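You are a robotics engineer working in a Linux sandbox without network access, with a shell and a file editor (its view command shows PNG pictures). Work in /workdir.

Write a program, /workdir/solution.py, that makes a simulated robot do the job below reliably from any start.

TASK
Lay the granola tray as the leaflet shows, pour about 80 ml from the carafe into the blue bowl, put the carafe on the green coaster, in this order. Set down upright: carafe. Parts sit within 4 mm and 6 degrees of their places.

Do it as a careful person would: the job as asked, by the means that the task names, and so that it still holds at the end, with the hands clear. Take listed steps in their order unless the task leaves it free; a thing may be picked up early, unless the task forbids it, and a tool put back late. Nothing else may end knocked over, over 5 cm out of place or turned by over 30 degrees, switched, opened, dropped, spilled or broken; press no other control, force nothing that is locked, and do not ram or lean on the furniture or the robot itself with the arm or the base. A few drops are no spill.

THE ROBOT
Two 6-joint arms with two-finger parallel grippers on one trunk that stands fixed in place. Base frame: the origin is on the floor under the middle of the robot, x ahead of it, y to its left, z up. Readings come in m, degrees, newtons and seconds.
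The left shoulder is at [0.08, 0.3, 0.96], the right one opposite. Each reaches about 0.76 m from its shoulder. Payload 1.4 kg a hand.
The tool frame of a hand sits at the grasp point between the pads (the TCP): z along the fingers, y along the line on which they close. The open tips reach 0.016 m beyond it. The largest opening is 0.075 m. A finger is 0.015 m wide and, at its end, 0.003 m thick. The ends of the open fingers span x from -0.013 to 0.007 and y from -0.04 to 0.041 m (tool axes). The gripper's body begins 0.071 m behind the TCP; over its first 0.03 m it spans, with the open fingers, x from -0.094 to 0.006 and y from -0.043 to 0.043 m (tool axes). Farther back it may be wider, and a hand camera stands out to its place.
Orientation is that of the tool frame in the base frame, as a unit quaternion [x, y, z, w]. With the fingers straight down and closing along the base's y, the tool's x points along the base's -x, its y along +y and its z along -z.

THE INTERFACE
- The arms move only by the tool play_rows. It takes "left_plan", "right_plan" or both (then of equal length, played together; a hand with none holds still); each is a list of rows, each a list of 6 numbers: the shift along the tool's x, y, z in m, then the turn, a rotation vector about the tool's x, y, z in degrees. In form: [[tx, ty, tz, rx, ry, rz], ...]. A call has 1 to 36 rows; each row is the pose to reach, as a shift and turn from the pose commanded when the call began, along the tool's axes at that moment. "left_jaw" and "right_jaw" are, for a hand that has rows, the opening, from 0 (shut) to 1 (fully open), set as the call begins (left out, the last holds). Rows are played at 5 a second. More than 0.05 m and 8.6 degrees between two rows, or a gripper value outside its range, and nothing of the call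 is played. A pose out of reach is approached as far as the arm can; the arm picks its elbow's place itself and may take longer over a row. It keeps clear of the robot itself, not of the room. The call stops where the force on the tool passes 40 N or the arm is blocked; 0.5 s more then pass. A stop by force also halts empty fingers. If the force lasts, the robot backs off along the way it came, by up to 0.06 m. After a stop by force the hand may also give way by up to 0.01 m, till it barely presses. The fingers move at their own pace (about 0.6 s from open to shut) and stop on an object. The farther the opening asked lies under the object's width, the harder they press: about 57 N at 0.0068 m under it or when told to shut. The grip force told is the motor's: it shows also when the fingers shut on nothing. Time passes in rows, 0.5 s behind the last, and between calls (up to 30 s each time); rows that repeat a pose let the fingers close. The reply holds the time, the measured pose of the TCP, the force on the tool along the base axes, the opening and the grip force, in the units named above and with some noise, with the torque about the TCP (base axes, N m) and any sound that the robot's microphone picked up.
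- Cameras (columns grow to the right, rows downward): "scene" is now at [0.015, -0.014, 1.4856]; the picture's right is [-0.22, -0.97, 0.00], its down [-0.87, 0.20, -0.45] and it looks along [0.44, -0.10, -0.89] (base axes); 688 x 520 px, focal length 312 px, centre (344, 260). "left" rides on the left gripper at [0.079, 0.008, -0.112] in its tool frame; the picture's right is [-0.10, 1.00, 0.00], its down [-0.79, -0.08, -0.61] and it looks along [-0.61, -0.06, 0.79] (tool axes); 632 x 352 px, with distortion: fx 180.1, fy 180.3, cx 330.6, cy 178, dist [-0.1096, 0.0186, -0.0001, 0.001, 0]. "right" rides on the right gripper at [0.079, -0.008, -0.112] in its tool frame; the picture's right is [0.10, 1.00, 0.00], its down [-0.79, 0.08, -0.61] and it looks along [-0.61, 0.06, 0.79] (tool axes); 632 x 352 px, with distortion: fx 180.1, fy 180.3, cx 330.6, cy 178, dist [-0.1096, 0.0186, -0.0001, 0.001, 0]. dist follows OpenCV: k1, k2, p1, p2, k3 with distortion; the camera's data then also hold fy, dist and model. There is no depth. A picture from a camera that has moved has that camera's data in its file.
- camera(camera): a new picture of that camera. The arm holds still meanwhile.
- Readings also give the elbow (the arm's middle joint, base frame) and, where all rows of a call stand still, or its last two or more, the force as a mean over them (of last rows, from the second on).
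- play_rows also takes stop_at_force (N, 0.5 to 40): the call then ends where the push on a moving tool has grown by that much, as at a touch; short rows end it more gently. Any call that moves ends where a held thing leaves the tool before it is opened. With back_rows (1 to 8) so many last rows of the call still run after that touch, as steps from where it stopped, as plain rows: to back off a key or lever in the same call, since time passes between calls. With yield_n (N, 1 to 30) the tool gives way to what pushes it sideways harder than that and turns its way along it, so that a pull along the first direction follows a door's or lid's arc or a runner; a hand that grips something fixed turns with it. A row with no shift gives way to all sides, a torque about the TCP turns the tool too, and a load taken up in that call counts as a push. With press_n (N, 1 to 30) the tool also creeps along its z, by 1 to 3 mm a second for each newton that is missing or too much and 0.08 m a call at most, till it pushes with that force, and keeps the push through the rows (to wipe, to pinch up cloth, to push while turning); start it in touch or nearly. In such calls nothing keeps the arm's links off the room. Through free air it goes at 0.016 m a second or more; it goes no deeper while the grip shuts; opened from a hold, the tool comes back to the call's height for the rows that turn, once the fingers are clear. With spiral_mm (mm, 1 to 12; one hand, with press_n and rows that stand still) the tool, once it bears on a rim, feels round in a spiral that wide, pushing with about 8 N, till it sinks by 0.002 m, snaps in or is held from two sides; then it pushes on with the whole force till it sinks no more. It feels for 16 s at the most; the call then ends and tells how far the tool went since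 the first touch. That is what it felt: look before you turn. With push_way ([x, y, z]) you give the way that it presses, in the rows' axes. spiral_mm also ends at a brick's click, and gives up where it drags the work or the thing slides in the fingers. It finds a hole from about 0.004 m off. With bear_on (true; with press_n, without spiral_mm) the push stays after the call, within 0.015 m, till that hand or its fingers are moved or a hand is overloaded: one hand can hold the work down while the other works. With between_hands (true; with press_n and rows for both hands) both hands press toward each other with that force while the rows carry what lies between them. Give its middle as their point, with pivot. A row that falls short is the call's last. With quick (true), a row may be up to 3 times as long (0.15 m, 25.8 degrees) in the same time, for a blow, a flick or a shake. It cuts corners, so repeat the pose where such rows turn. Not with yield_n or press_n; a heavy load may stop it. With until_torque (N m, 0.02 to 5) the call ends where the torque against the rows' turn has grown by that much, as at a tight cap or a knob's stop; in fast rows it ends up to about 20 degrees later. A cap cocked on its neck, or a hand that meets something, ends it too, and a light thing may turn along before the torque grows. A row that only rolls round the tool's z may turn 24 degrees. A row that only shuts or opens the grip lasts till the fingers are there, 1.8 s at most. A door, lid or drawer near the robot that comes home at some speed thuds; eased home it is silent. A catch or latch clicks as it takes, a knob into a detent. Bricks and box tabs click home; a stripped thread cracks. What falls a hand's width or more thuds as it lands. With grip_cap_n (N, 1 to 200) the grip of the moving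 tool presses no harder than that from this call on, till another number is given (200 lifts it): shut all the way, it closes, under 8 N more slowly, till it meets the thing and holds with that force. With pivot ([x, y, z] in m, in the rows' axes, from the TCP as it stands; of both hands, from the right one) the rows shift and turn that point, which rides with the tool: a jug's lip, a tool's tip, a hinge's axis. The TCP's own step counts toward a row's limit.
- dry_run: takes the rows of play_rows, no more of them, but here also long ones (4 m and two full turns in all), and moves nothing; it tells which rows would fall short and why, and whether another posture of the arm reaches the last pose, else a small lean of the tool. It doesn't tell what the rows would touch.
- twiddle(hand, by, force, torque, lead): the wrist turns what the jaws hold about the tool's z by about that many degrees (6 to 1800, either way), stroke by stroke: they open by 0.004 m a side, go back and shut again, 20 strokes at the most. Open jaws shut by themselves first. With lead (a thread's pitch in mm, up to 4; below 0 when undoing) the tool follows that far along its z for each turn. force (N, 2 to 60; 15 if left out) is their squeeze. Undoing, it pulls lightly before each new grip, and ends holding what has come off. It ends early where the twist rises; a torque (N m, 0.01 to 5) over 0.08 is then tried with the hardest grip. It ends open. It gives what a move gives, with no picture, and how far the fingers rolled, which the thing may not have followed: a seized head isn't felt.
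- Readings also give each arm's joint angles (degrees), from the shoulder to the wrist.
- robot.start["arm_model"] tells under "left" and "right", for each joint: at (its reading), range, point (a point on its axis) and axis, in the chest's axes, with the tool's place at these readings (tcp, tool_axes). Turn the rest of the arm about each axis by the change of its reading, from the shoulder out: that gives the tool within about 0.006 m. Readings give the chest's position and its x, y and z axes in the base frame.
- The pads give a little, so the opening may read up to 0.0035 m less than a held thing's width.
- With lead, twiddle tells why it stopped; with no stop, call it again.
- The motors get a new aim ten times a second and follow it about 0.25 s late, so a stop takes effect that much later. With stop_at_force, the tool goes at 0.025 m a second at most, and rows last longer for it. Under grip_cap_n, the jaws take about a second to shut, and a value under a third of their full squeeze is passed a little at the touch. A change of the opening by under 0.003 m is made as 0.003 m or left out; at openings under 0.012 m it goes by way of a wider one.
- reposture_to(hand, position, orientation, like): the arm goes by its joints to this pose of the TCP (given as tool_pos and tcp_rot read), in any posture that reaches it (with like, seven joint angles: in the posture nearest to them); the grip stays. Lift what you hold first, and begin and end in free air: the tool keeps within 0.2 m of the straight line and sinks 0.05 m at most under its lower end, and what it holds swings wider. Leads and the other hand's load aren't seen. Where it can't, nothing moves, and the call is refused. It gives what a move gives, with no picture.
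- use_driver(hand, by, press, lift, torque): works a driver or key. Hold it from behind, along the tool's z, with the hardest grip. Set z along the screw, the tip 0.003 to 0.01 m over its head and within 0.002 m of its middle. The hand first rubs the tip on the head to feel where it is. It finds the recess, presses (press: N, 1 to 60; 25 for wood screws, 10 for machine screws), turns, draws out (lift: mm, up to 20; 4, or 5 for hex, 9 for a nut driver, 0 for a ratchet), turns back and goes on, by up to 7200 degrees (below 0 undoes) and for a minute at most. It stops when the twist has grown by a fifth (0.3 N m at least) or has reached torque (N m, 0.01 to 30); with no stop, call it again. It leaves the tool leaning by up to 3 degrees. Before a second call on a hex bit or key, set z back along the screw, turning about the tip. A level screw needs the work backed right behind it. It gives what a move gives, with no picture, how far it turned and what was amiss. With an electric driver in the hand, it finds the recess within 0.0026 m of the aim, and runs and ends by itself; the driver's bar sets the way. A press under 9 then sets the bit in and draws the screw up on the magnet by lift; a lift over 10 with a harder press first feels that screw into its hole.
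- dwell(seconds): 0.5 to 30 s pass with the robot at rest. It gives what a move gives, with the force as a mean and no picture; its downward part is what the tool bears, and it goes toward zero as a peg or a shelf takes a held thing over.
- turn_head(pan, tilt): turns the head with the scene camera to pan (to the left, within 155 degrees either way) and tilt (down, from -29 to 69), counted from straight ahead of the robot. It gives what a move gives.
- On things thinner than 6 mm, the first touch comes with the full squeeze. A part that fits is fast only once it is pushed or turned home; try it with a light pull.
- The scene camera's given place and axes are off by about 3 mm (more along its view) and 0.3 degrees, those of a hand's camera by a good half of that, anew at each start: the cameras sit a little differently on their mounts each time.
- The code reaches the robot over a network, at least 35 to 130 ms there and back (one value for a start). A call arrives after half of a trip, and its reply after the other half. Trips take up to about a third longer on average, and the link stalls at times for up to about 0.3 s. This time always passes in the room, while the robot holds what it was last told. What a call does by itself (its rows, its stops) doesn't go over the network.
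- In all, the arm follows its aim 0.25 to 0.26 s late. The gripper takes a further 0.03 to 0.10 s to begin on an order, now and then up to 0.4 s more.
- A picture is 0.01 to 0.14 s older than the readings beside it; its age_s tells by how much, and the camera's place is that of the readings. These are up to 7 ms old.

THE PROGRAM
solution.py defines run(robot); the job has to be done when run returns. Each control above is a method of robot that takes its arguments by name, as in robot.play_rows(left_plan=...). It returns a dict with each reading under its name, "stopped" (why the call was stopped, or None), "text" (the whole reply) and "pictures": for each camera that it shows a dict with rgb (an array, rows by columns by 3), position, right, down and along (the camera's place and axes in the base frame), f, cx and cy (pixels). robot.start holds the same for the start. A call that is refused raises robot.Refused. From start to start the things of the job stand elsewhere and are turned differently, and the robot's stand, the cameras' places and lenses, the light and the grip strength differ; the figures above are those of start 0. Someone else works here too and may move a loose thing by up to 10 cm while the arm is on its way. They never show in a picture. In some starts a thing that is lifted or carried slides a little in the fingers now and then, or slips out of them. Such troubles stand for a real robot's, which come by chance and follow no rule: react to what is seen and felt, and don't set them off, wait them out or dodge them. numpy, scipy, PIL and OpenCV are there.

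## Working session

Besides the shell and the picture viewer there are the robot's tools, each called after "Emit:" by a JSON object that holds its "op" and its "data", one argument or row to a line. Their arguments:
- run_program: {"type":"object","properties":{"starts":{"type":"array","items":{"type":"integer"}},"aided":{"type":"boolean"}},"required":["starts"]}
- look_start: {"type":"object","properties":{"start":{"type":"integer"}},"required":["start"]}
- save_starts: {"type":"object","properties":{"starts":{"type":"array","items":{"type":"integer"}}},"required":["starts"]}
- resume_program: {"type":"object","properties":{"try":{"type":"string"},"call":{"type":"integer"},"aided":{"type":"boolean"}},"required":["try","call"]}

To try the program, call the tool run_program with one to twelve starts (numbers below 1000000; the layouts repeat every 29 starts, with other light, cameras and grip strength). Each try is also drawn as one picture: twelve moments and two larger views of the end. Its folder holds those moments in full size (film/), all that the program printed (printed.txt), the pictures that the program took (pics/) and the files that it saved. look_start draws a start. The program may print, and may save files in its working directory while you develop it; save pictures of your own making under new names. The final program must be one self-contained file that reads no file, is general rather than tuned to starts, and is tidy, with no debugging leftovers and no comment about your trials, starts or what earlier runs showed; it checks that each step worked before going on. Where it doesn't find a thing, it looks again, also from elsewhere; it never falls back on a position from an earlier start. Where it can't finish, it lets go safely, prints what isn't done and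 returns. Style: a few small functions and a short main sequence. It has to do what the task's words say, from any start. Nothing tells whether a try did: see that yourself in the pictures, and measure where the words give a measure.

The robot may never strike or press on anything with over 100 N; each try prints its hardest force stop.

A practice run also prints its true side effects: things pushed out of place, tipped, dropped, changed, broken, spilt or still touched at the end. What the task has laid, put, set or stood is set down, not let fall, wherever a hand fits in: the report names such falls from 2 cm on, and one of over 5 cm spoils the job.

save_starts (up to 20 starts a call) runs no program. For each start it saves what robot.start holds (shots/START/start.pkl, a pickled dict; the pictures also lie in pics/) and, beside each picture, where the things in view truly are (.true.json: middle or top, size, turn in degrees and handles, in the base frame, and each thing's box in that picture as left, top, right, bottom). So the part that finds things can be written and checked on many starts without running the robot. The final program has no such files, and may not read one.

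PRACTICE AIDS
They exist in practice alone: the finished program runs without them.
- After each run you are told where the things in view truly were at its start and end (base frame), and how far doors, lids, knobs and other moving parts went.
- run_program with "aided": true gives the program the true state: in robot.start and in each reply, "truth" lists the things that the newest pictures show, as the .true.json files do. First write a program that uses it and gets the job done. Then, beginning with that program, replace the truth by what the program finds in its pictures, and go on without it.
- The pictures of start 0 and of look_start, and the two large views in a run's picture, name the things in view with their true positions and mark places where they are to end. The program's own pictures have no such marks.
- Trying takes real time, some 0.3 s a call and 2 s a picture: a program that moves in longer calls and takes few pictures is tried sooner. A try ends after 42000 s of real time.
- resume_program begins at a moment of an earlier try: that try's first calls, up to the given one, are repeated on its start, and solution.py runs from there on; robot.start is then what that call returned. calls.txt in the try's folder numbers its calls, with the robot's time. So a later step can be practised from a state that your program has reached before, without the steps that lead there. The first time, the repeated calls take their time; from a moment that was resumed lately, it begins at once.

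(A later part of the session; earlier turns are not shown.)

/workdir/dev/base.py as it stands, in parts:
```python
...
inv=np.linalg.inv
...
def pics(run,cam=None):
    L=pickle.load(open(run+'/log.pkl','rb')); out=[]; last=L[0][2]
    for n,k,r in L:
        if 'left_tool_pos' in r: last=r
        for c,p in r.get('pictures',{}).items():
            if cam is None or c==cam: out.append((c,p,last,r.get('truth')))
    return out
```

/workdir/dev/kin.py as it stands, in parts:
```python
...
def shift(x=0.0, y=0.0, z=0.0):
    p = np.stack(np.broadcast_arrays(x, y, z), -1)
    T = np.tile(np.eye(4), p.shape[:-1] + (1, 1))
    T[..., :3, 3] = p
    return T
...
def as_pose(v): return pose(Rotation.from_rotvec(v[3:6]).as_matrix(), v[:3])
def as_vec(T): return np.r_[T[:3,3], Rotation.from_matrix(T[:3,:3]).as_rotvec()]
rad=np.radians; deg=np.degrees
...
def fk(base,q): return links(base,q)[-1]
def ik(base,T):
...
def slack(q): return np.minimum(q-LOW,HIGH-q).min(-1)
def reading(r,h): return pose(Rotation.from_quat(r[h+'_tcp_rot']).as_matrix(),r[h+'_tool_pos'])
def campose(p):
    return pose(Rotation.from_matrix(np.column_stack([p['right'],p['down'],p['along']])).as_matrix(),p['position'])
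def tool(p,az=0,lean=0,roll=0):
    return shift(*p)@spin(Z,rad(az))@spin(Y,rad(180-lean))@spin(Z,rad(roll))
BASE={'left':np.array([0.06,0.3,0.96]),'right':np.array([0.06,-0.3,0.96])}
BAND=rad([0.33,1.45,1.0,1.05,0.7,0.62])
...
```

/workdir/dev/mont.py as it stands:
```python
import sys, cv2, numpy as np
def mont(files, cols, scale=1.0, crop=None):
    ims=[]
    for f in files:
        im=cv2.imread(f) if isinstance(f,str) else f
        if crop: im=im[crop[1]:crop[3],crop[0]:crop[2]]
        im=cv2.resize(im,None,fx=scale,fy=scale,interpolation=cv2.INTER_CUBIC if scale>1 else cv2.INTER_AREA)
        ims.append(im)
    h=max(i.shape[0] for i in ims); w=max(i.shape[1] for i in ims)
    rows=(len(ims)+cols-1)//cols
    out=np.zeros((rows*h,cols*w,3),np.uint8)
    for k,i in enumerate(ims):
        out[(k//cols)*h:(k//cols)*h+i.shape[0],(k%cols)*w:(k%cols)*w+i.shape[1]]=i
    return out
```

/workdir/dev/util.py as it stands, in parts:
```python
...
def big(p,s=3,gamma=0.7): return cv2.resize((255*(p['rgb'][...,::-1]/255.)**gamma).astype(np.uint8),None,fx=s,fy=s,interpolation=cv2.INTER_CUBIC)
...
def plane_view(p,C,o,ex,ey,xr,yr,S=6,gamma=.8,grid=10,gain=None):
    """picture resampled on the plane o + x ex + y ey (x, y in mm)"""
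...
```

View /workdir/dev/a.png

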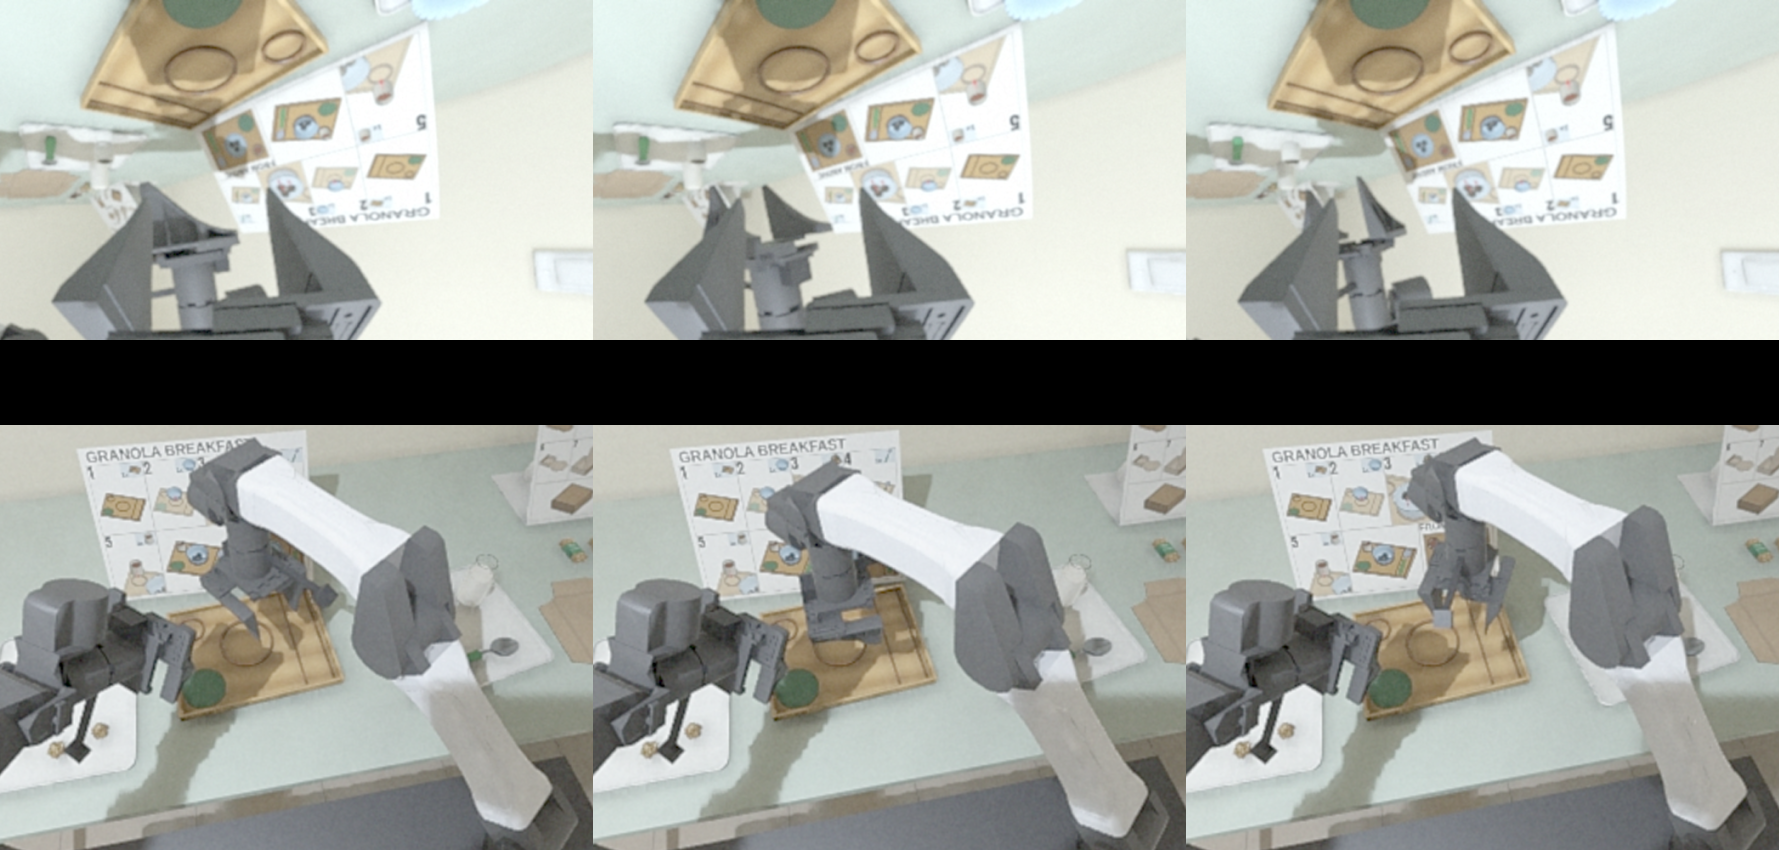

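```bash
cd /workdir/dev; cat > rec.py <<'E'
import pickle
class Rec:
    """logging proxy round the robot"""
    def __init__(s,robot):
        s.r=robot; s.start=robot.start; s.Refused=robot.Refused; s.log=[('start',None,robot.start)]
    def __getattr__(s,name):
        f=getattr(s.r,name)
        def call(**k):
            r=f(**k); s.log.append((name,k,r)); return r
        return call
    def save(s,f='log.pkl'): pickle.dump(s.log,open(f,'wb'))
E
cat > ctl.py <<'E'
from kin import *
class Arm:
    def __init__(s,bot,h):
        s.bot=bot; s.h=h; s.base=BASE[h]; s.aim=s.T(); s.way=np.zeros(6); s.hist=[]
    def T(s): return reading(s.bot.last,s.h)
    def q(s): return ik(s.base,s.T())
    def send(s,aims,**k):
        fine=[]; at=ik(s.base,s.aim)
        for q in aims:
            d=as_vec(inv(fk(s.base,at))@fk(s.base,q)); n=int(max(norm(d[:3])/0.042,deg(norm(d[3:]))/7.5))+1
            fine+=list(np.linspace(at,q,n+1)[1:]); at=q
        poses=fk(s.base,np.array(fine))
        for i in range(0,len(poses),36):
            rows=[as_vec(inv(s.aim)@P) for P in poses[i:i+36]]
            rows=[[float(x) for x in np.r_[r[:3],deg(r[3:])]] for r in rows]
            r=s.bot.call('play_rows',**{s.h+'_plan':rows},**k)
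            s.aim=poses[i:i+36][-1]
            if r['stopped']: s.aim=s.T(); return False
        return True
    def follow(s,path,tol=0.08,hold=0,**k):
        q0=at=s.q(); w0=s.way.copy(); c0=ik(s.base,s.aim); lead=c0-at; aims=[]
        for q in path:
            moving=np.abs(q-at)>rad(tol); way=np.where(moving,np.sign(q-at),s.way)
            lead=lead+0.9*BAND*(way-s.way); s.way=way
            at=np.where(moving,q,at); aims.append(at+lead)
        ok=s.send(aims+aims[-1:]*hold,**k)
        s.hist.append((q0,c0,w0,path[-1],ik(s.base,s.aim),s.way.copy(),s.q(),len(path),s.bot.last[s.h+'_ft_force'],s.bot.last[s.h+'_torque']))
        return ok
    def go(s,G,step=0.03,turn=5,joint=False,**k):
        T=s.T(); D=as_vec(inv(T)@G)
        n=int(max(1,np.ceil(norm(D[:3])/step),np.ceil(deg(norm(D[3:]))/turn)))
        f=np.arange(1,n+1)/n
        if norm(D[:3])>0.012: f=np.r_[f[:-1],1-0.4/n,1-0.12/n,1]
        if joint: a,b=s.q(),ik(s.base,G); path=a+(b-a)*f[:,None]
        else: path=[ik(s.base,T@as_pose(D*x)) for x in f]
        s.follow(path,**k); return (s.T()[:3,3]-G[:3,3])*1e3
class Bot:
    def __init__(s,robot):
        s.r=robot; s.last=robot.start; s.log=[('start',None,robot.start)]
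        s.arm={h:Arm(s,h) for h in ('left','right')}
    def call(s,name,**k):
        r=getattr(s.r,name)(**k); s.log.append((name,k,r))
        if 'left_tool_pos' in r: s.last=r
        if r.get('stopped'): print('STOP',name,r['stopped'])
        return r
    def cam(s,c): return s.call('camera',camera=c)
    def save(s,f='log.pkl'): pickle.dump(s.log,open(f,'wb')); pickle.dump({h:a.hist for h,a in s.arm.items()},open('hist.pkl','wb'))
E
cat > ../solution.py <<'E'
import sys,os; sys.path.insert(0,'/workdir/dev')
from ctl import *
np.set_printoptions(precision=1,suppress=True,linewidth=200)
def run(robot):
    b=Bot(robot); L,R=b.arm['left'],b.arm['right']; rng=np.random.default_rng(0)
    try:
        for A in (L,R): A.go(shift(z=0.06)@A.T())
        for A,sg in ((L,1),(R,-1)):
          for i in range(7):
            p=[rng.uniform(.35,.5),sg*rng.uniform(-.05,.3),0.86]; az=deg(np.arctan2(p[1]-sg*.3,p[0]-.06))
            G=tool(p,az,rng.uniform(15,35),rng.uniform(-30,30))
            e=[A.go(shift(z=.04)@G,joint=True)]
            e+=[A.go(G) for k in range(4)]
            for z in (-.004,-.008,-.012): e.append(A.go(shift(z=z)@G))
            print(A.h,*e)
          A.go(tool([0.35,sg*0.3,1.0],0,30),joint=True)
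        G=tool([0.33,0.11,1.08],-45,72); print(slack(ik(L.base,G)))
        L.go(G,joint=True);L.go(G)
        for roll in (-100,-55,-10,35,80):
            G=tool([0.45,-0.02,0.93],35,0,roll); R.go(G,joint=True); R.go(G); b.cam('left'); b.cam('right')
            R.go(G,right_jaw=0.4,hold=4); b.cam('left'); b.cam('right'); R.go(G,right_jaw=1,hold=4)
    finally: b.save()
E
```

```text
(no output)
```

Emit:
{"op": "run_program", "data": {
  "starts": [5],
  "aided": true
}}

```text
start 5: the program ran to its end; ended at 167 s after 158 calls; force stops 0; side effects: none; picture: runs/008_start5/film.png
truly, at the start (base frame, m): blue bowl middle [0.561, 0.203, 0.768], turned -86.0 degrees; breakfast spoon middle [0.471, -0.589, 0.754], turned 3.0 degrees; syrup pot middle [0.395, -0.478, 0.766], turned -87.0 degrees; large granola cluster middle [0.419, 0.309, 0.755], turned -86.0 degrees; large granola cluster middle [0.404, 0.238, 0.755], turned -36.0 degrees; large granola cluster middle [0.428, 0.17, 0.755], turned 14.0 degrees; bamboo granola tray middle [0.535, -0.087, 0.75], turned -93.0 degrees; carafe middle [0.539, -0.455, 0.8], turned -87.0 degrees; green coaster top [0.475, 0.016, 0.752], turned 87.0 degrees; breakfast parts tray middle [0.498, 0.244, 0.745], turned -86.0 degrees; breakfast fittings tray middle [0.467, -0.514, 0.745], turned -87.0 degrees
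truly, at the end (base frame, m): blue bowl middle [0.561, 0.203, 0.768], turned -86.0 degrees; breakfast spoon middle [0.471, -0.589, 0.754], turned 3.0 degrees; syrup pot middle [0.395, -0.478, 0.766], turned -87.0 degrees; large granola cluster middle [0.419, 0.309, 0.755], turned -86.0 degrees; large granola cluster middle [0.404, 0.238, 0.755], turned -36.0 degrees; large granola cluster middle [0.428, 0.17, 0.755], turned 14.0 degrees; bamboo granola tray middle [0.535, -0.087, 0.75], turned -93.0 degrees; carafe middle [0.539, -0.455, 0.8], turned -87.0 degrees; green coaster top [0.475, 0.016, 0.752], turned 87.0 degrees; breakfast parts tray middle [0.498, 0.244, 0.745], turned -86.0 degrees; breakfast leaflet middle [0.776, 0.003, 0.873], turned -91.0 degrees
left [ 0.3 -0.2 -2. ] [ 0.3 -0.8  0.6] [2.4 0.9 0.8] [-0.1 -1.3  0.3] [-0.7  1.2 -0.7] [-1.4  1.7 -1.4] [-0.3 -1.2  0.1] [ 2.3 -0.5  1.7]
left [-0.8 -2.8 -5.3] [-0.7  0.3  2.3] [-0.3 -0.3  0.2] [0.  0.1 0.4] [-1.3  0.4 -3. ] [-0.8  0.7  1. ] [1.5 1.  1.4] [ 0.7 -0.5  0.4]
left [ 1.6 -0.5 -0.7] [-1.  -0.3 -1.5] [0.1 0.5 0.2] [0.3 0.1 0.9] [-0.  -0.2 -0.4] [-0.9 -0.2 -0.3] [-0.2 -0.6 -0.5] [ 0.2 -0.6  1.2]
left [4.6 2.  0.4] [ 0.5 -1.2  4.2] [-2.3  1.4 -4.7] [ 0.9 -1.5  1.3] [-0.9 -0.8  0.6] [0.1 1.8 1.9] [-0.3 -1.1 -0.7] [-0.1  1.  -1.8]
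left [-1.4 -2.9 -4.7] [ 1.4 -1.5  5.5] [-0.7  0.8  1. ] [-0.8  0.7 -1.5] [-0.5  0.8 -0.6] [2.2 0.9 2.6] [ 0.7 -0.1  0.6] [-0.7  0.1 -0.6]
left [ 2.7  2.8 -4. ] [-1.4  0.1  0.9] [ 0.5  1.2 -1.2] [-1.1 -0.6 -0.5] [ 1.5 -0.9  2.9] [-2.6 -0.2 -2. ] [-1.   0.5 -0.3] [ 1.6 -1.7  1.2]
left [-1.8  0.8 -3.5] [ 2.6 -1.1  4.3] [-0.5  0.7 -2.2] [-1.4  1.6 -2.7] [0.6 0.1 0.9] [ 0.4 -2.8  3.9] [-0.3  0.7 -0.6] [ 0.9 -0.5  0.2]
right [-3.8 -1.3 -7.3] [-0.  -0.8  1.6] [-0.  -0.8 -0.5] [ 0.8  0.3 -1.8] [ 1.8 -0.1  0.8] [-1.1 -0.9  1.6] [-0.9  0.7 -0.5] [ 0.8 -0.3  0.4]
right [2.8 0.5 2.3] [-3.6 -0.9 -4.2] [ 1.5 -0.1  1. ] [1.5 1.7 1.3] [-0.4  1.1  0.2] [-3.1 -2.9 -2.1] [0.5 0.6 0.9] [-0.7 -0.4  0.2]
right [0.4 1.7 1.1] [-0.2  0.4 -0.4] [ 0.5  1.4 -1.2] [1.8 1.4 1.6] [-2.1 -1.5 -1.9] [-3.8 -0.2 -3.6] [ 3.2 -0.6  3. ] [ 0.4 -0.9  0.2]
right [ 0.6 -0.9  1.8] [0.6 0.5 3.4] [ 0.2 -1.  -0.4] [-1.4 -2.  -4.8] [2.9 3.1 4. ] [-3.8 -2.8 -2.8] [1.  1.  2.6] [2.  1.1 1. ]
right [ 2.8  0.2 -1.2] [-2.4  0.5 -0.2] [-0.3  0.6 -1.1] [ 0.1 -0.4 -0.6] [ 1.4 -0.8  1.4] [-1.6 -0.1  0.8] [ 0.5  0.4 -1.3] [-1.6 -0.6 -1.7]
right [1.9 0.  6.5] [-3.   1.6 -4. ] [1.4 0.2 3. ] [-0.2 -0.8 -0.9] [-1.2 -0.7 -0.1] [-2.9 -0.6 -0.2] [-1.1 -0.2 -2.4] [ 1.5 -0.2  0.9]
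right [ 2.1  2.2 -0.9] [ 0.1  0.7 -1.4] [-1.6 -0.8 -5.7] [-0.8 -0.6 -4.1] [ 2.2 -0.6  1.6] [-0.1  1.3  3.7] [-2.4  0.1 -2.2] [ 1.1 -0.9  1.2]
-0.09080119096180128
```

```bash
cd /workdir/dev; cat > t2.py <<'E'
from util import *
H=pickle.load(open('/workdir/runs/008_start5/hist.pkl','rb'))
np.set_printoptions(precision=2,suppress=True,linewidth=220,formatter={'float':lambda x:'%5.2f'%x})
for h in ['left']:
    for q0,c0,w0,g,c,w,q,n,F,Tq in H[h][1:34]:
        print(n,'want',deg(g-q0),'got',deg(q-q0),'lead',deg(c-q))
E
python t2.py
```

```text
11 want [-30.87 14.49 -12.46 -17.50  0.27 -27.24] got [-30.73 14.78 -12.45 -17.67  0.70 -27.18] lead [-0.51  1.51 -1.02 -1.10  0.19 -0.58]
4 want [-0.14  1.42  6.37 -7.92 -0.43 -0.06] got [-0.33  1.53  6.03 -7.68 -0.81 -0.22] lead [-0.29  1.41  1.12 -1.34 -0.69 -0.36]
1 want [ 0.19 -0.10  0.34 -0.24  0.37  0.16] got [ 0.36 -0.11  0.19 -0.40  0.17  0.22] lead [ 0.14 -1.19  1.28 -1.17  0.77  0.70]
1 want [-0.17  0.01  0.16  0.16  0.20 -0.06] got [-0.27  0.01  0.10  0.08  0.33  0.03] lead [-0.35 -1.21  1.34  0.80  0.63  0.67]
1 want [ 0.11 -0.01  0.06  0.08 -0.13 -0.09] got [ 0.17 -0.04  0.24  0.17 -0.19 -0.15] lead [ 0.18 -1.17  1.10  0.71 -0.57 -0.38]
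1 want [-0.06  0.27  0.35 -0.86  0.06  0.06] got [ 0.05  0.28  0.62 -0.70  0.12  0.03] lead [ 0.13  1.43  0.83 -1.35 -0.69 -0.42]
1 want [-0.11  0.24  0.25 -0.93 -0.07  0.03] got [-0.33  0.35  0.01 -0.76 -0.28 -0.07] lead [-0.24  1.31  1.07 -1.52 -0.42 -0.35]
1 want [ 0.22  0.15  0.74 -0.93  0.21  0.09] got [ 0.39  0.13  0.43 -1.05  0.48  0.21] lead [ 0.18  1.32  1.38 -1.40  0.57  0.65]
10 want [24.86 -22.70 24.77 -12.95 -1.72 38.67] got [24.50 -22.02 24.95 -13.25 -1.79 38.17] lead [ 0.54 -1.97  1.21 -1.10 -0.63  1.15]
4 want [ 0.37  2.61  5.11 -8.28  0.06  0.50] got [ 0.33  2.20  5.13 -7.95 -0.04  0.84] lead [ 0.51  1.05  1.18 -1.43 -0.58  0.82]
1 want [ 0.04  0.41 -0.02 -0.33  0.10 -0.34] got [ 0.02  0.24  0.20 -0.52  0.21 -0.16] lead [ 0.49  1.21  0.98 -1.24  0.57 -0.48]
1 want [ 0.02  0.17 -0.23  0.19 -0.10 -0.18] got [ 0.02 -0.06  0.09 -0.17 -0.09  0.06] lead [ 0.47  1.44 -1.14  1.02 -0.70 -0.71]
1 want [ 0.00  0.23 -0.32  0.36 -0.01 -0.24] got [ 0.06  0.49 -0.03  0.15  0.07 -0.11] lead [ 0.41  1.18 -1.42  1.23 -0.77 -0.84]
1 want [-0.06  0.14  0.17 -0.64 -0.08 -0.12] got [ 0.00  0.09 -0.12  0.02 -0.14 -0.08] lead [ 0.41  1.23  0.66 -1.32 -0.72 -0.88]
1 want [-0.06  0.45  0.73 -1.51  0.05 -0.04] got [ 0.09  0.49  0.37 -1.33  0.07  0.10] lead [ 0.31  1.20  1.02 -1.50 -0.79 -0.98]
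1 want [-0.16  0.39  0.78 -1.02 -0.02 -0.14] got [-0.19  0.40  0.71 -1.10 -0.00 -0.30] lead [-0.25  1.18  1.10 -1.43 -0.79 -0.81]
11 want [ 6.27 -16.45 10.16  2.31  2.74 -38.69] got [ 5.99 -16.38 10.38  1.55  2.32 -38.48] lead [ 0.63 -1.50  0.88  1.22  0.85 -1.01]
4 want [ 0.28  4.17  5.07 -8.79  0.42 -0.20] got [ 0.19  4.39  5.02 -8.51  0.24 -0.53] lead [ 0.66  0.89  0.93 -0.95  1.04 -0.68]
1 want [ 0.09 -0.22  0.05 -0.28  0.18  0.33] got [ 0.23 -0.15 -0.13 -0.01  0.28  0.12] lead [ 0.51 -1.79  1.06 -1.22  0.94  0.64]
1 want [-0.14 -0.07  0.18 -0.27 -0.09  0.20] got [-0.04 -0.18  0.15 -0.20  0.04 -0.06] lead [-0.18 -1.60  1.09 -1.28 -0.45  0.90]
1 want [-0.10  0.12  0.03 -0.06 -0.13  0.26] got [-0.08  0.21  0.01 -0.09  0.06  0.62] lead [-0.20  0.91  1.08 -1.19 -0.64  0.53]
1 want [-0.02  0.41  0.48 -0.94 -0.19 -0.37] got [-0.03  0.47  0.36 -0.55 -0.10 -0.09] lead [-0.17  0.86  1.21 -1.58 -0.73 -0.86]
1 want [ 0.01  0.47  0.57 -1.35 -0.09 -0.28] got [-0.04  0.53  0.61 -1.41 -0.00 -0.19] lead [-0.13  0.80  1.16 -1.52 -0.82 -0.95]
1 want [ 0.06  0.48  0.39 -0.91 -0.09 -0.09] got [ 0.03  0.24  0.46 -0.97  0.07 -0.02] lead [-0.16  1.03  1.09 -1.47 -0.98 -1.02]
13 want [-37.63 32.58 -63.07 32.39 -1.35  8.44] got [-37.17 32.50 -62.80 31.58 -1.55  7.71] lead [-0.62  1.12 -0.98  1.23 -0.76  0.83]
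4 want [-0.46  1.68  6.13 -7.19  0.20  0.73] got [-0.49  1.66  5.23 -6.35  0.31  0.61] lead [-0.59  1.14  1.72 -1.50  0.38  0.90]
1 want [ 0.02  0.02  0.90 -0.84 -0.11  0.12] got [-0.04  0.03  1.82 -1.32 -0.24  0.12] lead [-0.55  1.11  0.80 -1.03 -0.75  0.90]
1 want [ 0.07 -0.01 -0.92  0.48  0.13 -0.00] got [-0.01 -0.03 -1.05  0.24  0.12  0.11] lead [-0.54  1.14 -0.88  1.10  0.52  0.79]
1 want [ 0.08  0.03  0.13  0.24  0.01 -0.11] got [-0.01  0.11 -0.21  0.67  0.15 -0.06] lead [-0.54  1.04  1.26  0.67  0.37 -0.37]
1 want [ 0.08  0.15  0.86 -1.19 -0.14 -0.05] got [ 0.17 -0.12  0.84 -0.77 -0.37  0.03] lead [-0.03  1.31  1.28 -1.64 -0.66 -0.40]
1 want [-0.08  0.51  0.53 -1.17  0.23 -0.08] got [-0.19  0.64  0.48 -1.27  0.23 -0.14] lead [-0.51  1.18  1.33 -1.54  0.60 -0.27]
1 want [ 0.11  0.13  0.53 -0.64  0.00  0.06] got [ 0.21  0.04  1.12 -1.17  0.07  0.07] lead [-0.02  1.27  0.74 -1.01  0.53 -0.34]
9 want [16.68 -15.50 10.85 13.27 -0.74 13.77] got [16.24 -15.17 11.38 12.60 -0.82 13.77] lead [ 0.42 -1.68  0.21  1.55 -0.64  0.78]
```

```bash
cd /workdir/dev; cat > t2.py <<'E'
from util import *
L=pickle.load(open('/workdir/runs/008_start5/log.pkl','rb'))
np.set_printoptions(precision=2,suppress=True,linewidth=220,formatter={'float':lambda x:'%6.2f'%x})
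R=[r for n,k,r in L if 'left_tool_pos' in r]
for r in R[58:68]+R[100:104]:
    q=deg(ik(BASE['left'],reading(r,'left')))
    print(r['time_s'],np.array(r['left_tool_pos'])*1e3,r['left_tcp_rot'],q,r['left_joint angles'],r['left_ft_force'])
P=pics('/workdir/runs/008_start5')[3:]
ims=[big(P[i][1],2,0.5)[:560,150:1150] for i in (0,4,8,12,16,6)]
cv2.imwrite('a.png',mont(ims,2,0.8))
E
python t2.py
```

```text
63.4 [443.20  83.80 848.20] [0.464, 0.833, -0.004, 0.302] [-32.52  22.62 113.98   8.28  -1.52  26.20] [32.6, 22.7, 0.0, 113.8, 8.4, 91.6, -26.2] [0.0, -0.5, 1.8]
66.8 [349.20 299.50 1002.00] [0.004, 0.965, 0.001, 0.263] [ -0.20 -14.66 114.80  49.37  -0.09   0.30] [0.3, -14.6, 0.0, 114.8, 49.3, 90.3, -0.1] [2.6, -0.9, 0.4]
69.3 [348.70 299.60 1001.50] [0.003, 0.965, 0.002, 0.261] [ -0.26 -14.58 114.78  49.53  -0.26   0.17] [0.3, -14.6, 0.0, 114.8, 49.5, 90.3, -0.1] [1.5, 0.6, 1.2]
70.7 [348.60 299.70 1001.50] [0.002, 0.965, 0.002, 0.262] [ -0.23 -14.70 114.91  49.41  -0.28   0.08] [0.2, -14.6, 0.0, 114.8, 49.5, 90.3, -0.1] [2.0, 0.1, 0.6]
71.4 [348.60 299.70 1001.40] [0.002, 0.965, 0.002, 0.262] [ -0.23 -14.70 114.93  49.39  -0.28   0.08] [0.2, -14.6, 0.0, 114.8, 49.5, 90.3, -0.1] [2.1, 0.0, 0.9]
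72.2 [348.50 299.80 1001.40] [0.002, 0.965, 0.002, 0.262] [ -0.21 -14.72 114.95  49.40  -0.27   0.10] [0.2, -14.6, 0.0, 114.9, 49.5, 90.3, -0.1] [2.2, -1.1, 0.1]
72.9 [348.50 299.80 1001.40] [0.002, 0.965, 0.002, 0.262] [ -0.21 -14.72 114.95  49.40  -0.27   0.10] [0.2, -14.6, 0.0, 114.9, 49.5, 90.3, -0.1] [2.0, -0.6, 1.1]
73.7 [348.40 299.90 1001.40] [0.002, 0.965, 0.002, 0.262] [ -0.19 -14.75 114.96  49.40  -0.25   0.12] [0.2, -14.6, 0.0, 114.9, 49.5, 90.3, -0.1] [1.6, -0.5, -0.1]
74.4 [348.40 299.90 1001.30] [0.002, 0.965, 0.002, 0.262] [ -0.19 -14.75 114.99  49.38  -0.25   0.12] [0.2, -14.6, 0.0, 114.9, 49.5, 90.3, -0.1] [2.0, -0.3, 1.1]
75.2 [348.30 299.90 1001.30] [0.002, 0.965, 0.002, 0.262] [ -0.19 -14.77 115.00  49.39  -0.25   0.12] [0.2, -14.6, 0.0, 114.9, 49.5, 90.3, -0.1] [1.6, -0.4, 0.2]
110.0 [346.50 301.00 1000.80] [-0.001, 0.966, 0.001, 0.26] [  0.16 -14.95 115.16  49.65  -0.06   0.05] [-0.1, -14.8, 0.0, 115.1, 49.6, 90.2, 0.0] [0.7, -0.7, 0.0]
111.3 [346.40 301.00 1000.80] [-0.001, 0.966, 0.001, 0.26] [  0.16 -14.97 115.18  49.66  -0.06   0.05] [-0.1, -14.9, 0.0, 115.1, 49.6, 90.2, 0.0] [1.7, 0.7, -1.0]
112.1 [346.40 301.00 1000.80] [-0.001, 0.966, 0.001, 0.26] [  0.16 -14.97 115.18  49.66  -0.06   0.05] [-0.1, -14.9, 0.0, 115.1, 49.6, 90.2, 0.0] [-1.0, 0.3, 0.0]
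112.9 [346.40 301.00 1000.80] [-0.001, 0.966, 0.001, 0.26] [  0.16 -14.97 115.18  49.66  -0.06   0.05] [-0.1, -14.9, 0.0, 115.1, 49.6, 90.2, 0.0] [0.2, 1.0, 0.8]
```

View /workdir/dev/a.png

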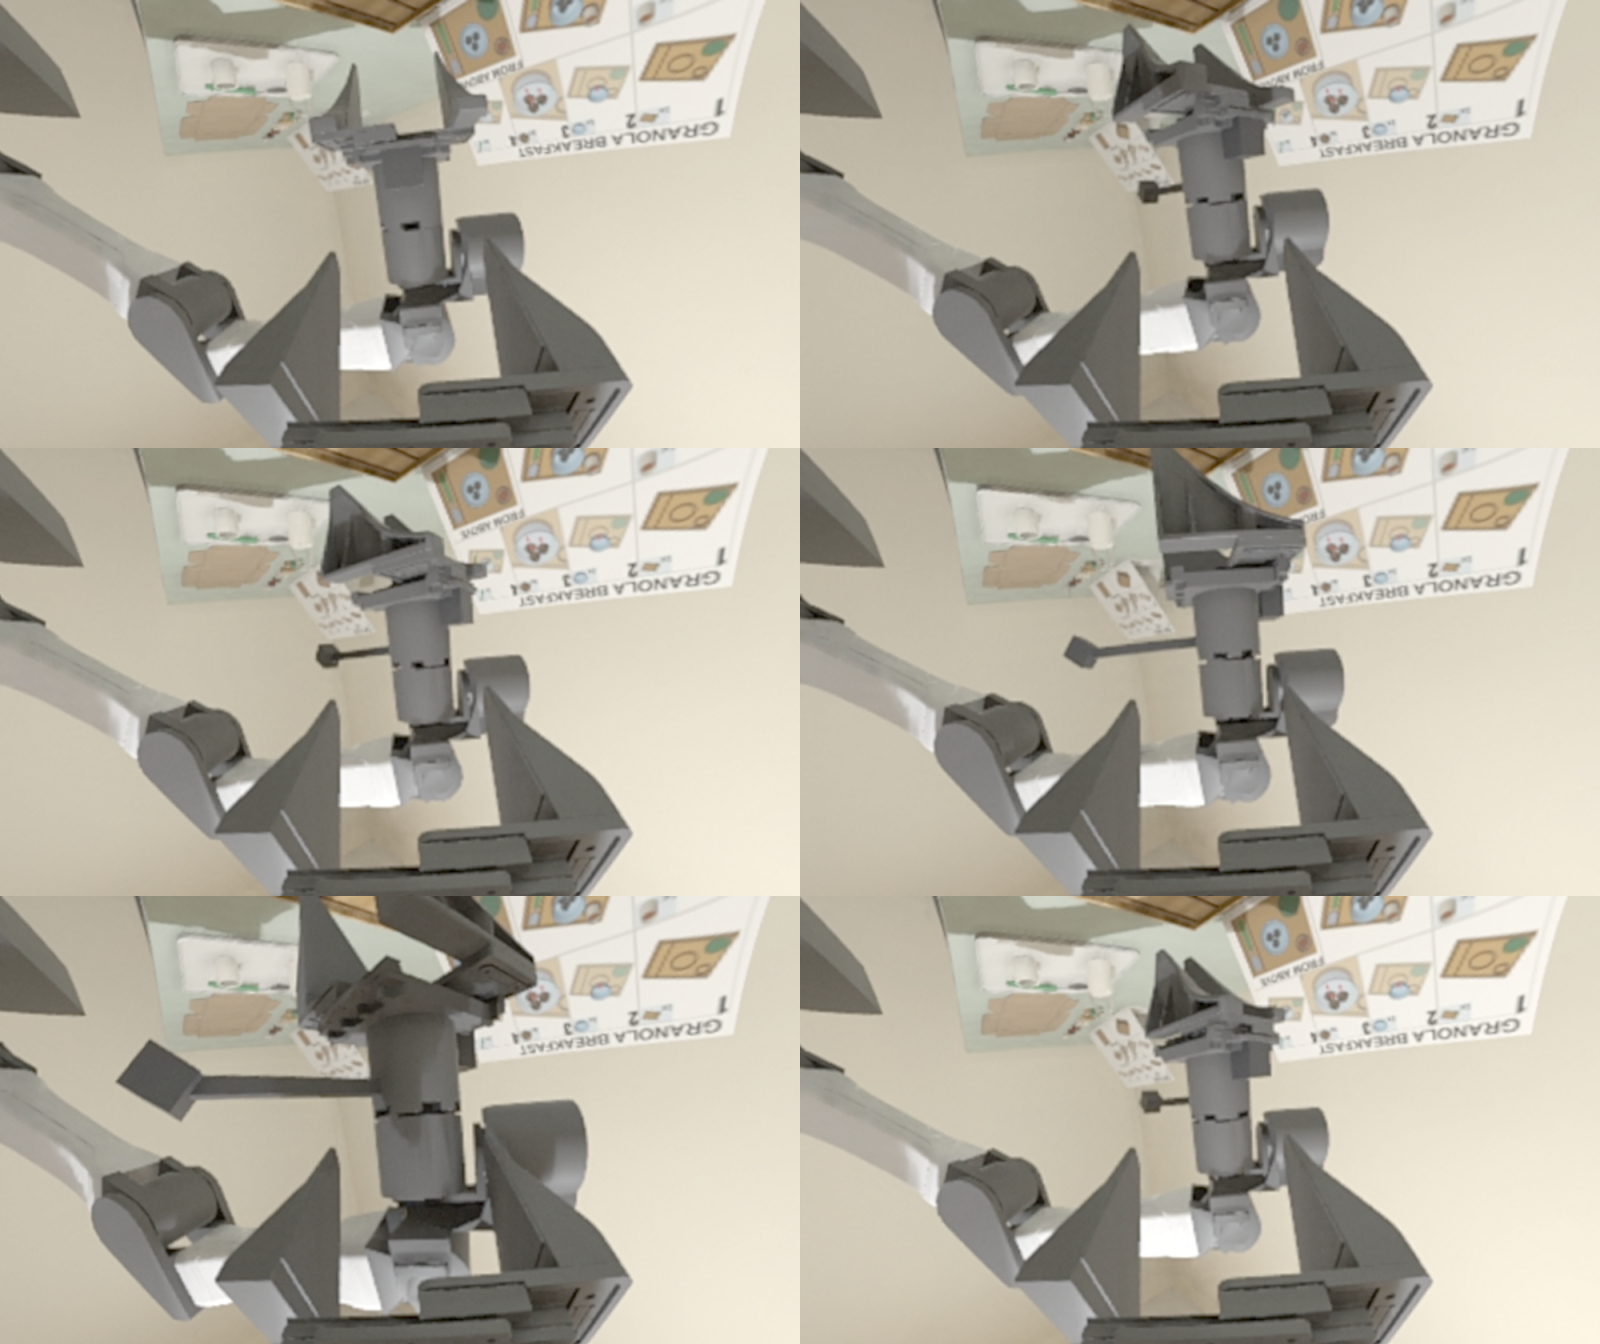

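```bash
cd /workdir/dev; cat > t2.py <<'E'
from util import *
P=pics('/workdir/runs/008_start5')[3:]
ims=[]
for i,(ex,off) in ((0,([0,1,0],[-0.02,0,0])),(2,([0,1,0],[-0.02,0,0])),(12,([1,0,0],[0,0,0])),(14,([1,0,0],[0,0,0]))):
    c,p,r,t=P[i]; H=reading(r,'right'); C=inv(H)@campose(p); print(C[:3,3],r['right_opening'])
    o=np.array(off,float)
    if ex[0]: o[1]=np.sign(C[1,3])*(r['right_opening']/2+0.005)
    ims.append(plane_view(p,C,o,ex,[0,0,1],(-120,110),(-150,40),S=3.6,gamma=.55))
cv2.imwrite('a.png',mont(ims,2,1))
E
python t2.py
```

```text
[-0.31 -0.01 -0.11] 0.075
[-0.31 -0.02 -0.11] 0.0303
[-0.    0.26 -0.14] 0.075
[ 0.1   0.15 -0.14] 0.0304
```

View /workdir/dev/a.png

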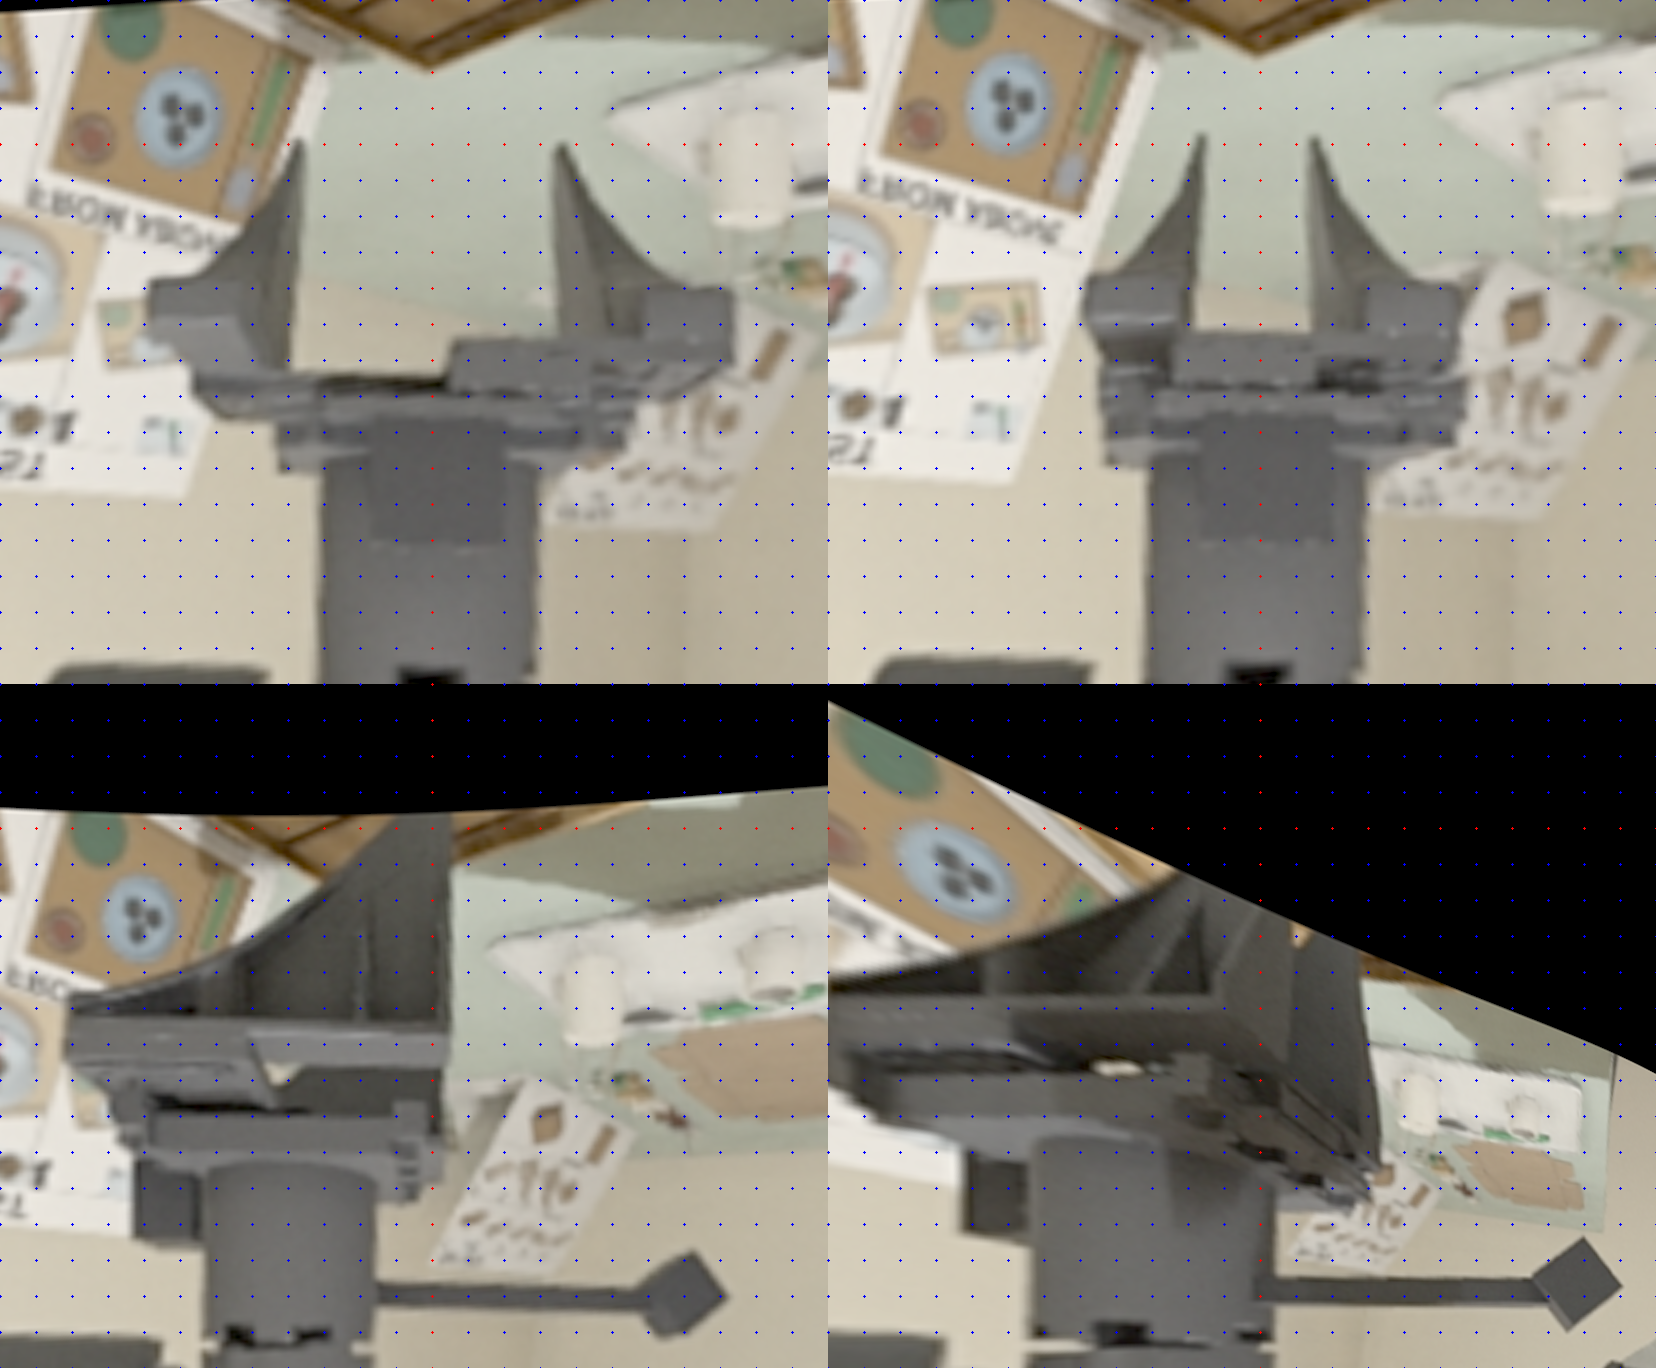

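```bash
cd /workdir/dev; cat > ../solution.py <<'E'
import sys,os; sys.path.insert(0,'/workdir/dev')
from ctl import *
np.set_printoptions(precision=1,suppress=True,linewidth=200)
def run(robot):
    b=Bot(robot); L,R=b.arm['left'],b.arm['right']
    park=lambda A,sg: fk(A.base,rad([70*sg,0,95,70,0,0]))
    def hover(A,p,z,lean):
        az=deg(np.arctan2(p[1]-A.base[1],p[0]-A.base[0]))
        for l in range(lean,70,5):
            G=tool([p[0],p[1],z],az,l)
            if slack(ik(A.base,G))>0.05: break
        T=A.T()
        if T[2,3]<0.92: A.go(shift(z=0.93-T[2,3])@T,step=.04)
        A.go(shift(z=max(0,0.93-z))@G,joint=True,step=.04,turn=7)
        if z<0.93: A.go(G)
        b.cam(A.h)
    try:
        for A,sg in ((L,1),(R,-1)): A.go(shift(z=0.07)@A.T(),step=.04); A.go(park(A,sg),joint=True,step=.04,turn=7)
        b.call('turn_head',pan=0,tilt=62)
        tr=b.cam('scene')['truth']; at=lambda n:[t['centre'] for t in tr if n in t['name'] and 'centre' in t][0]
        hover(L,at('bamboo'),0.88,25); hover(L,at('bowl'),0.86,25); hover(L,at('cluster'),0.83,22); hover(L,at('cluster'),0.79,22)
        L.go(shift(z=0.14)@L.T(),step=.04); L.go(park(L,1),joint=True,step=.04,turn=7)
        hover(R,at('bamboo'),0.88,25); hover(R,at('spoon'),0.87,22); hover(R,at('pot'),0.87,22); hover(R,at('carafe'),0.92,45)
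        R.go(shift(z=0.04)@R.T(),step=.04); R.go(park(R,-1),joint=True,step=.04,turn=7); b.cam('scene')
    finally: b.save()
E
```

```text
(no output)
```

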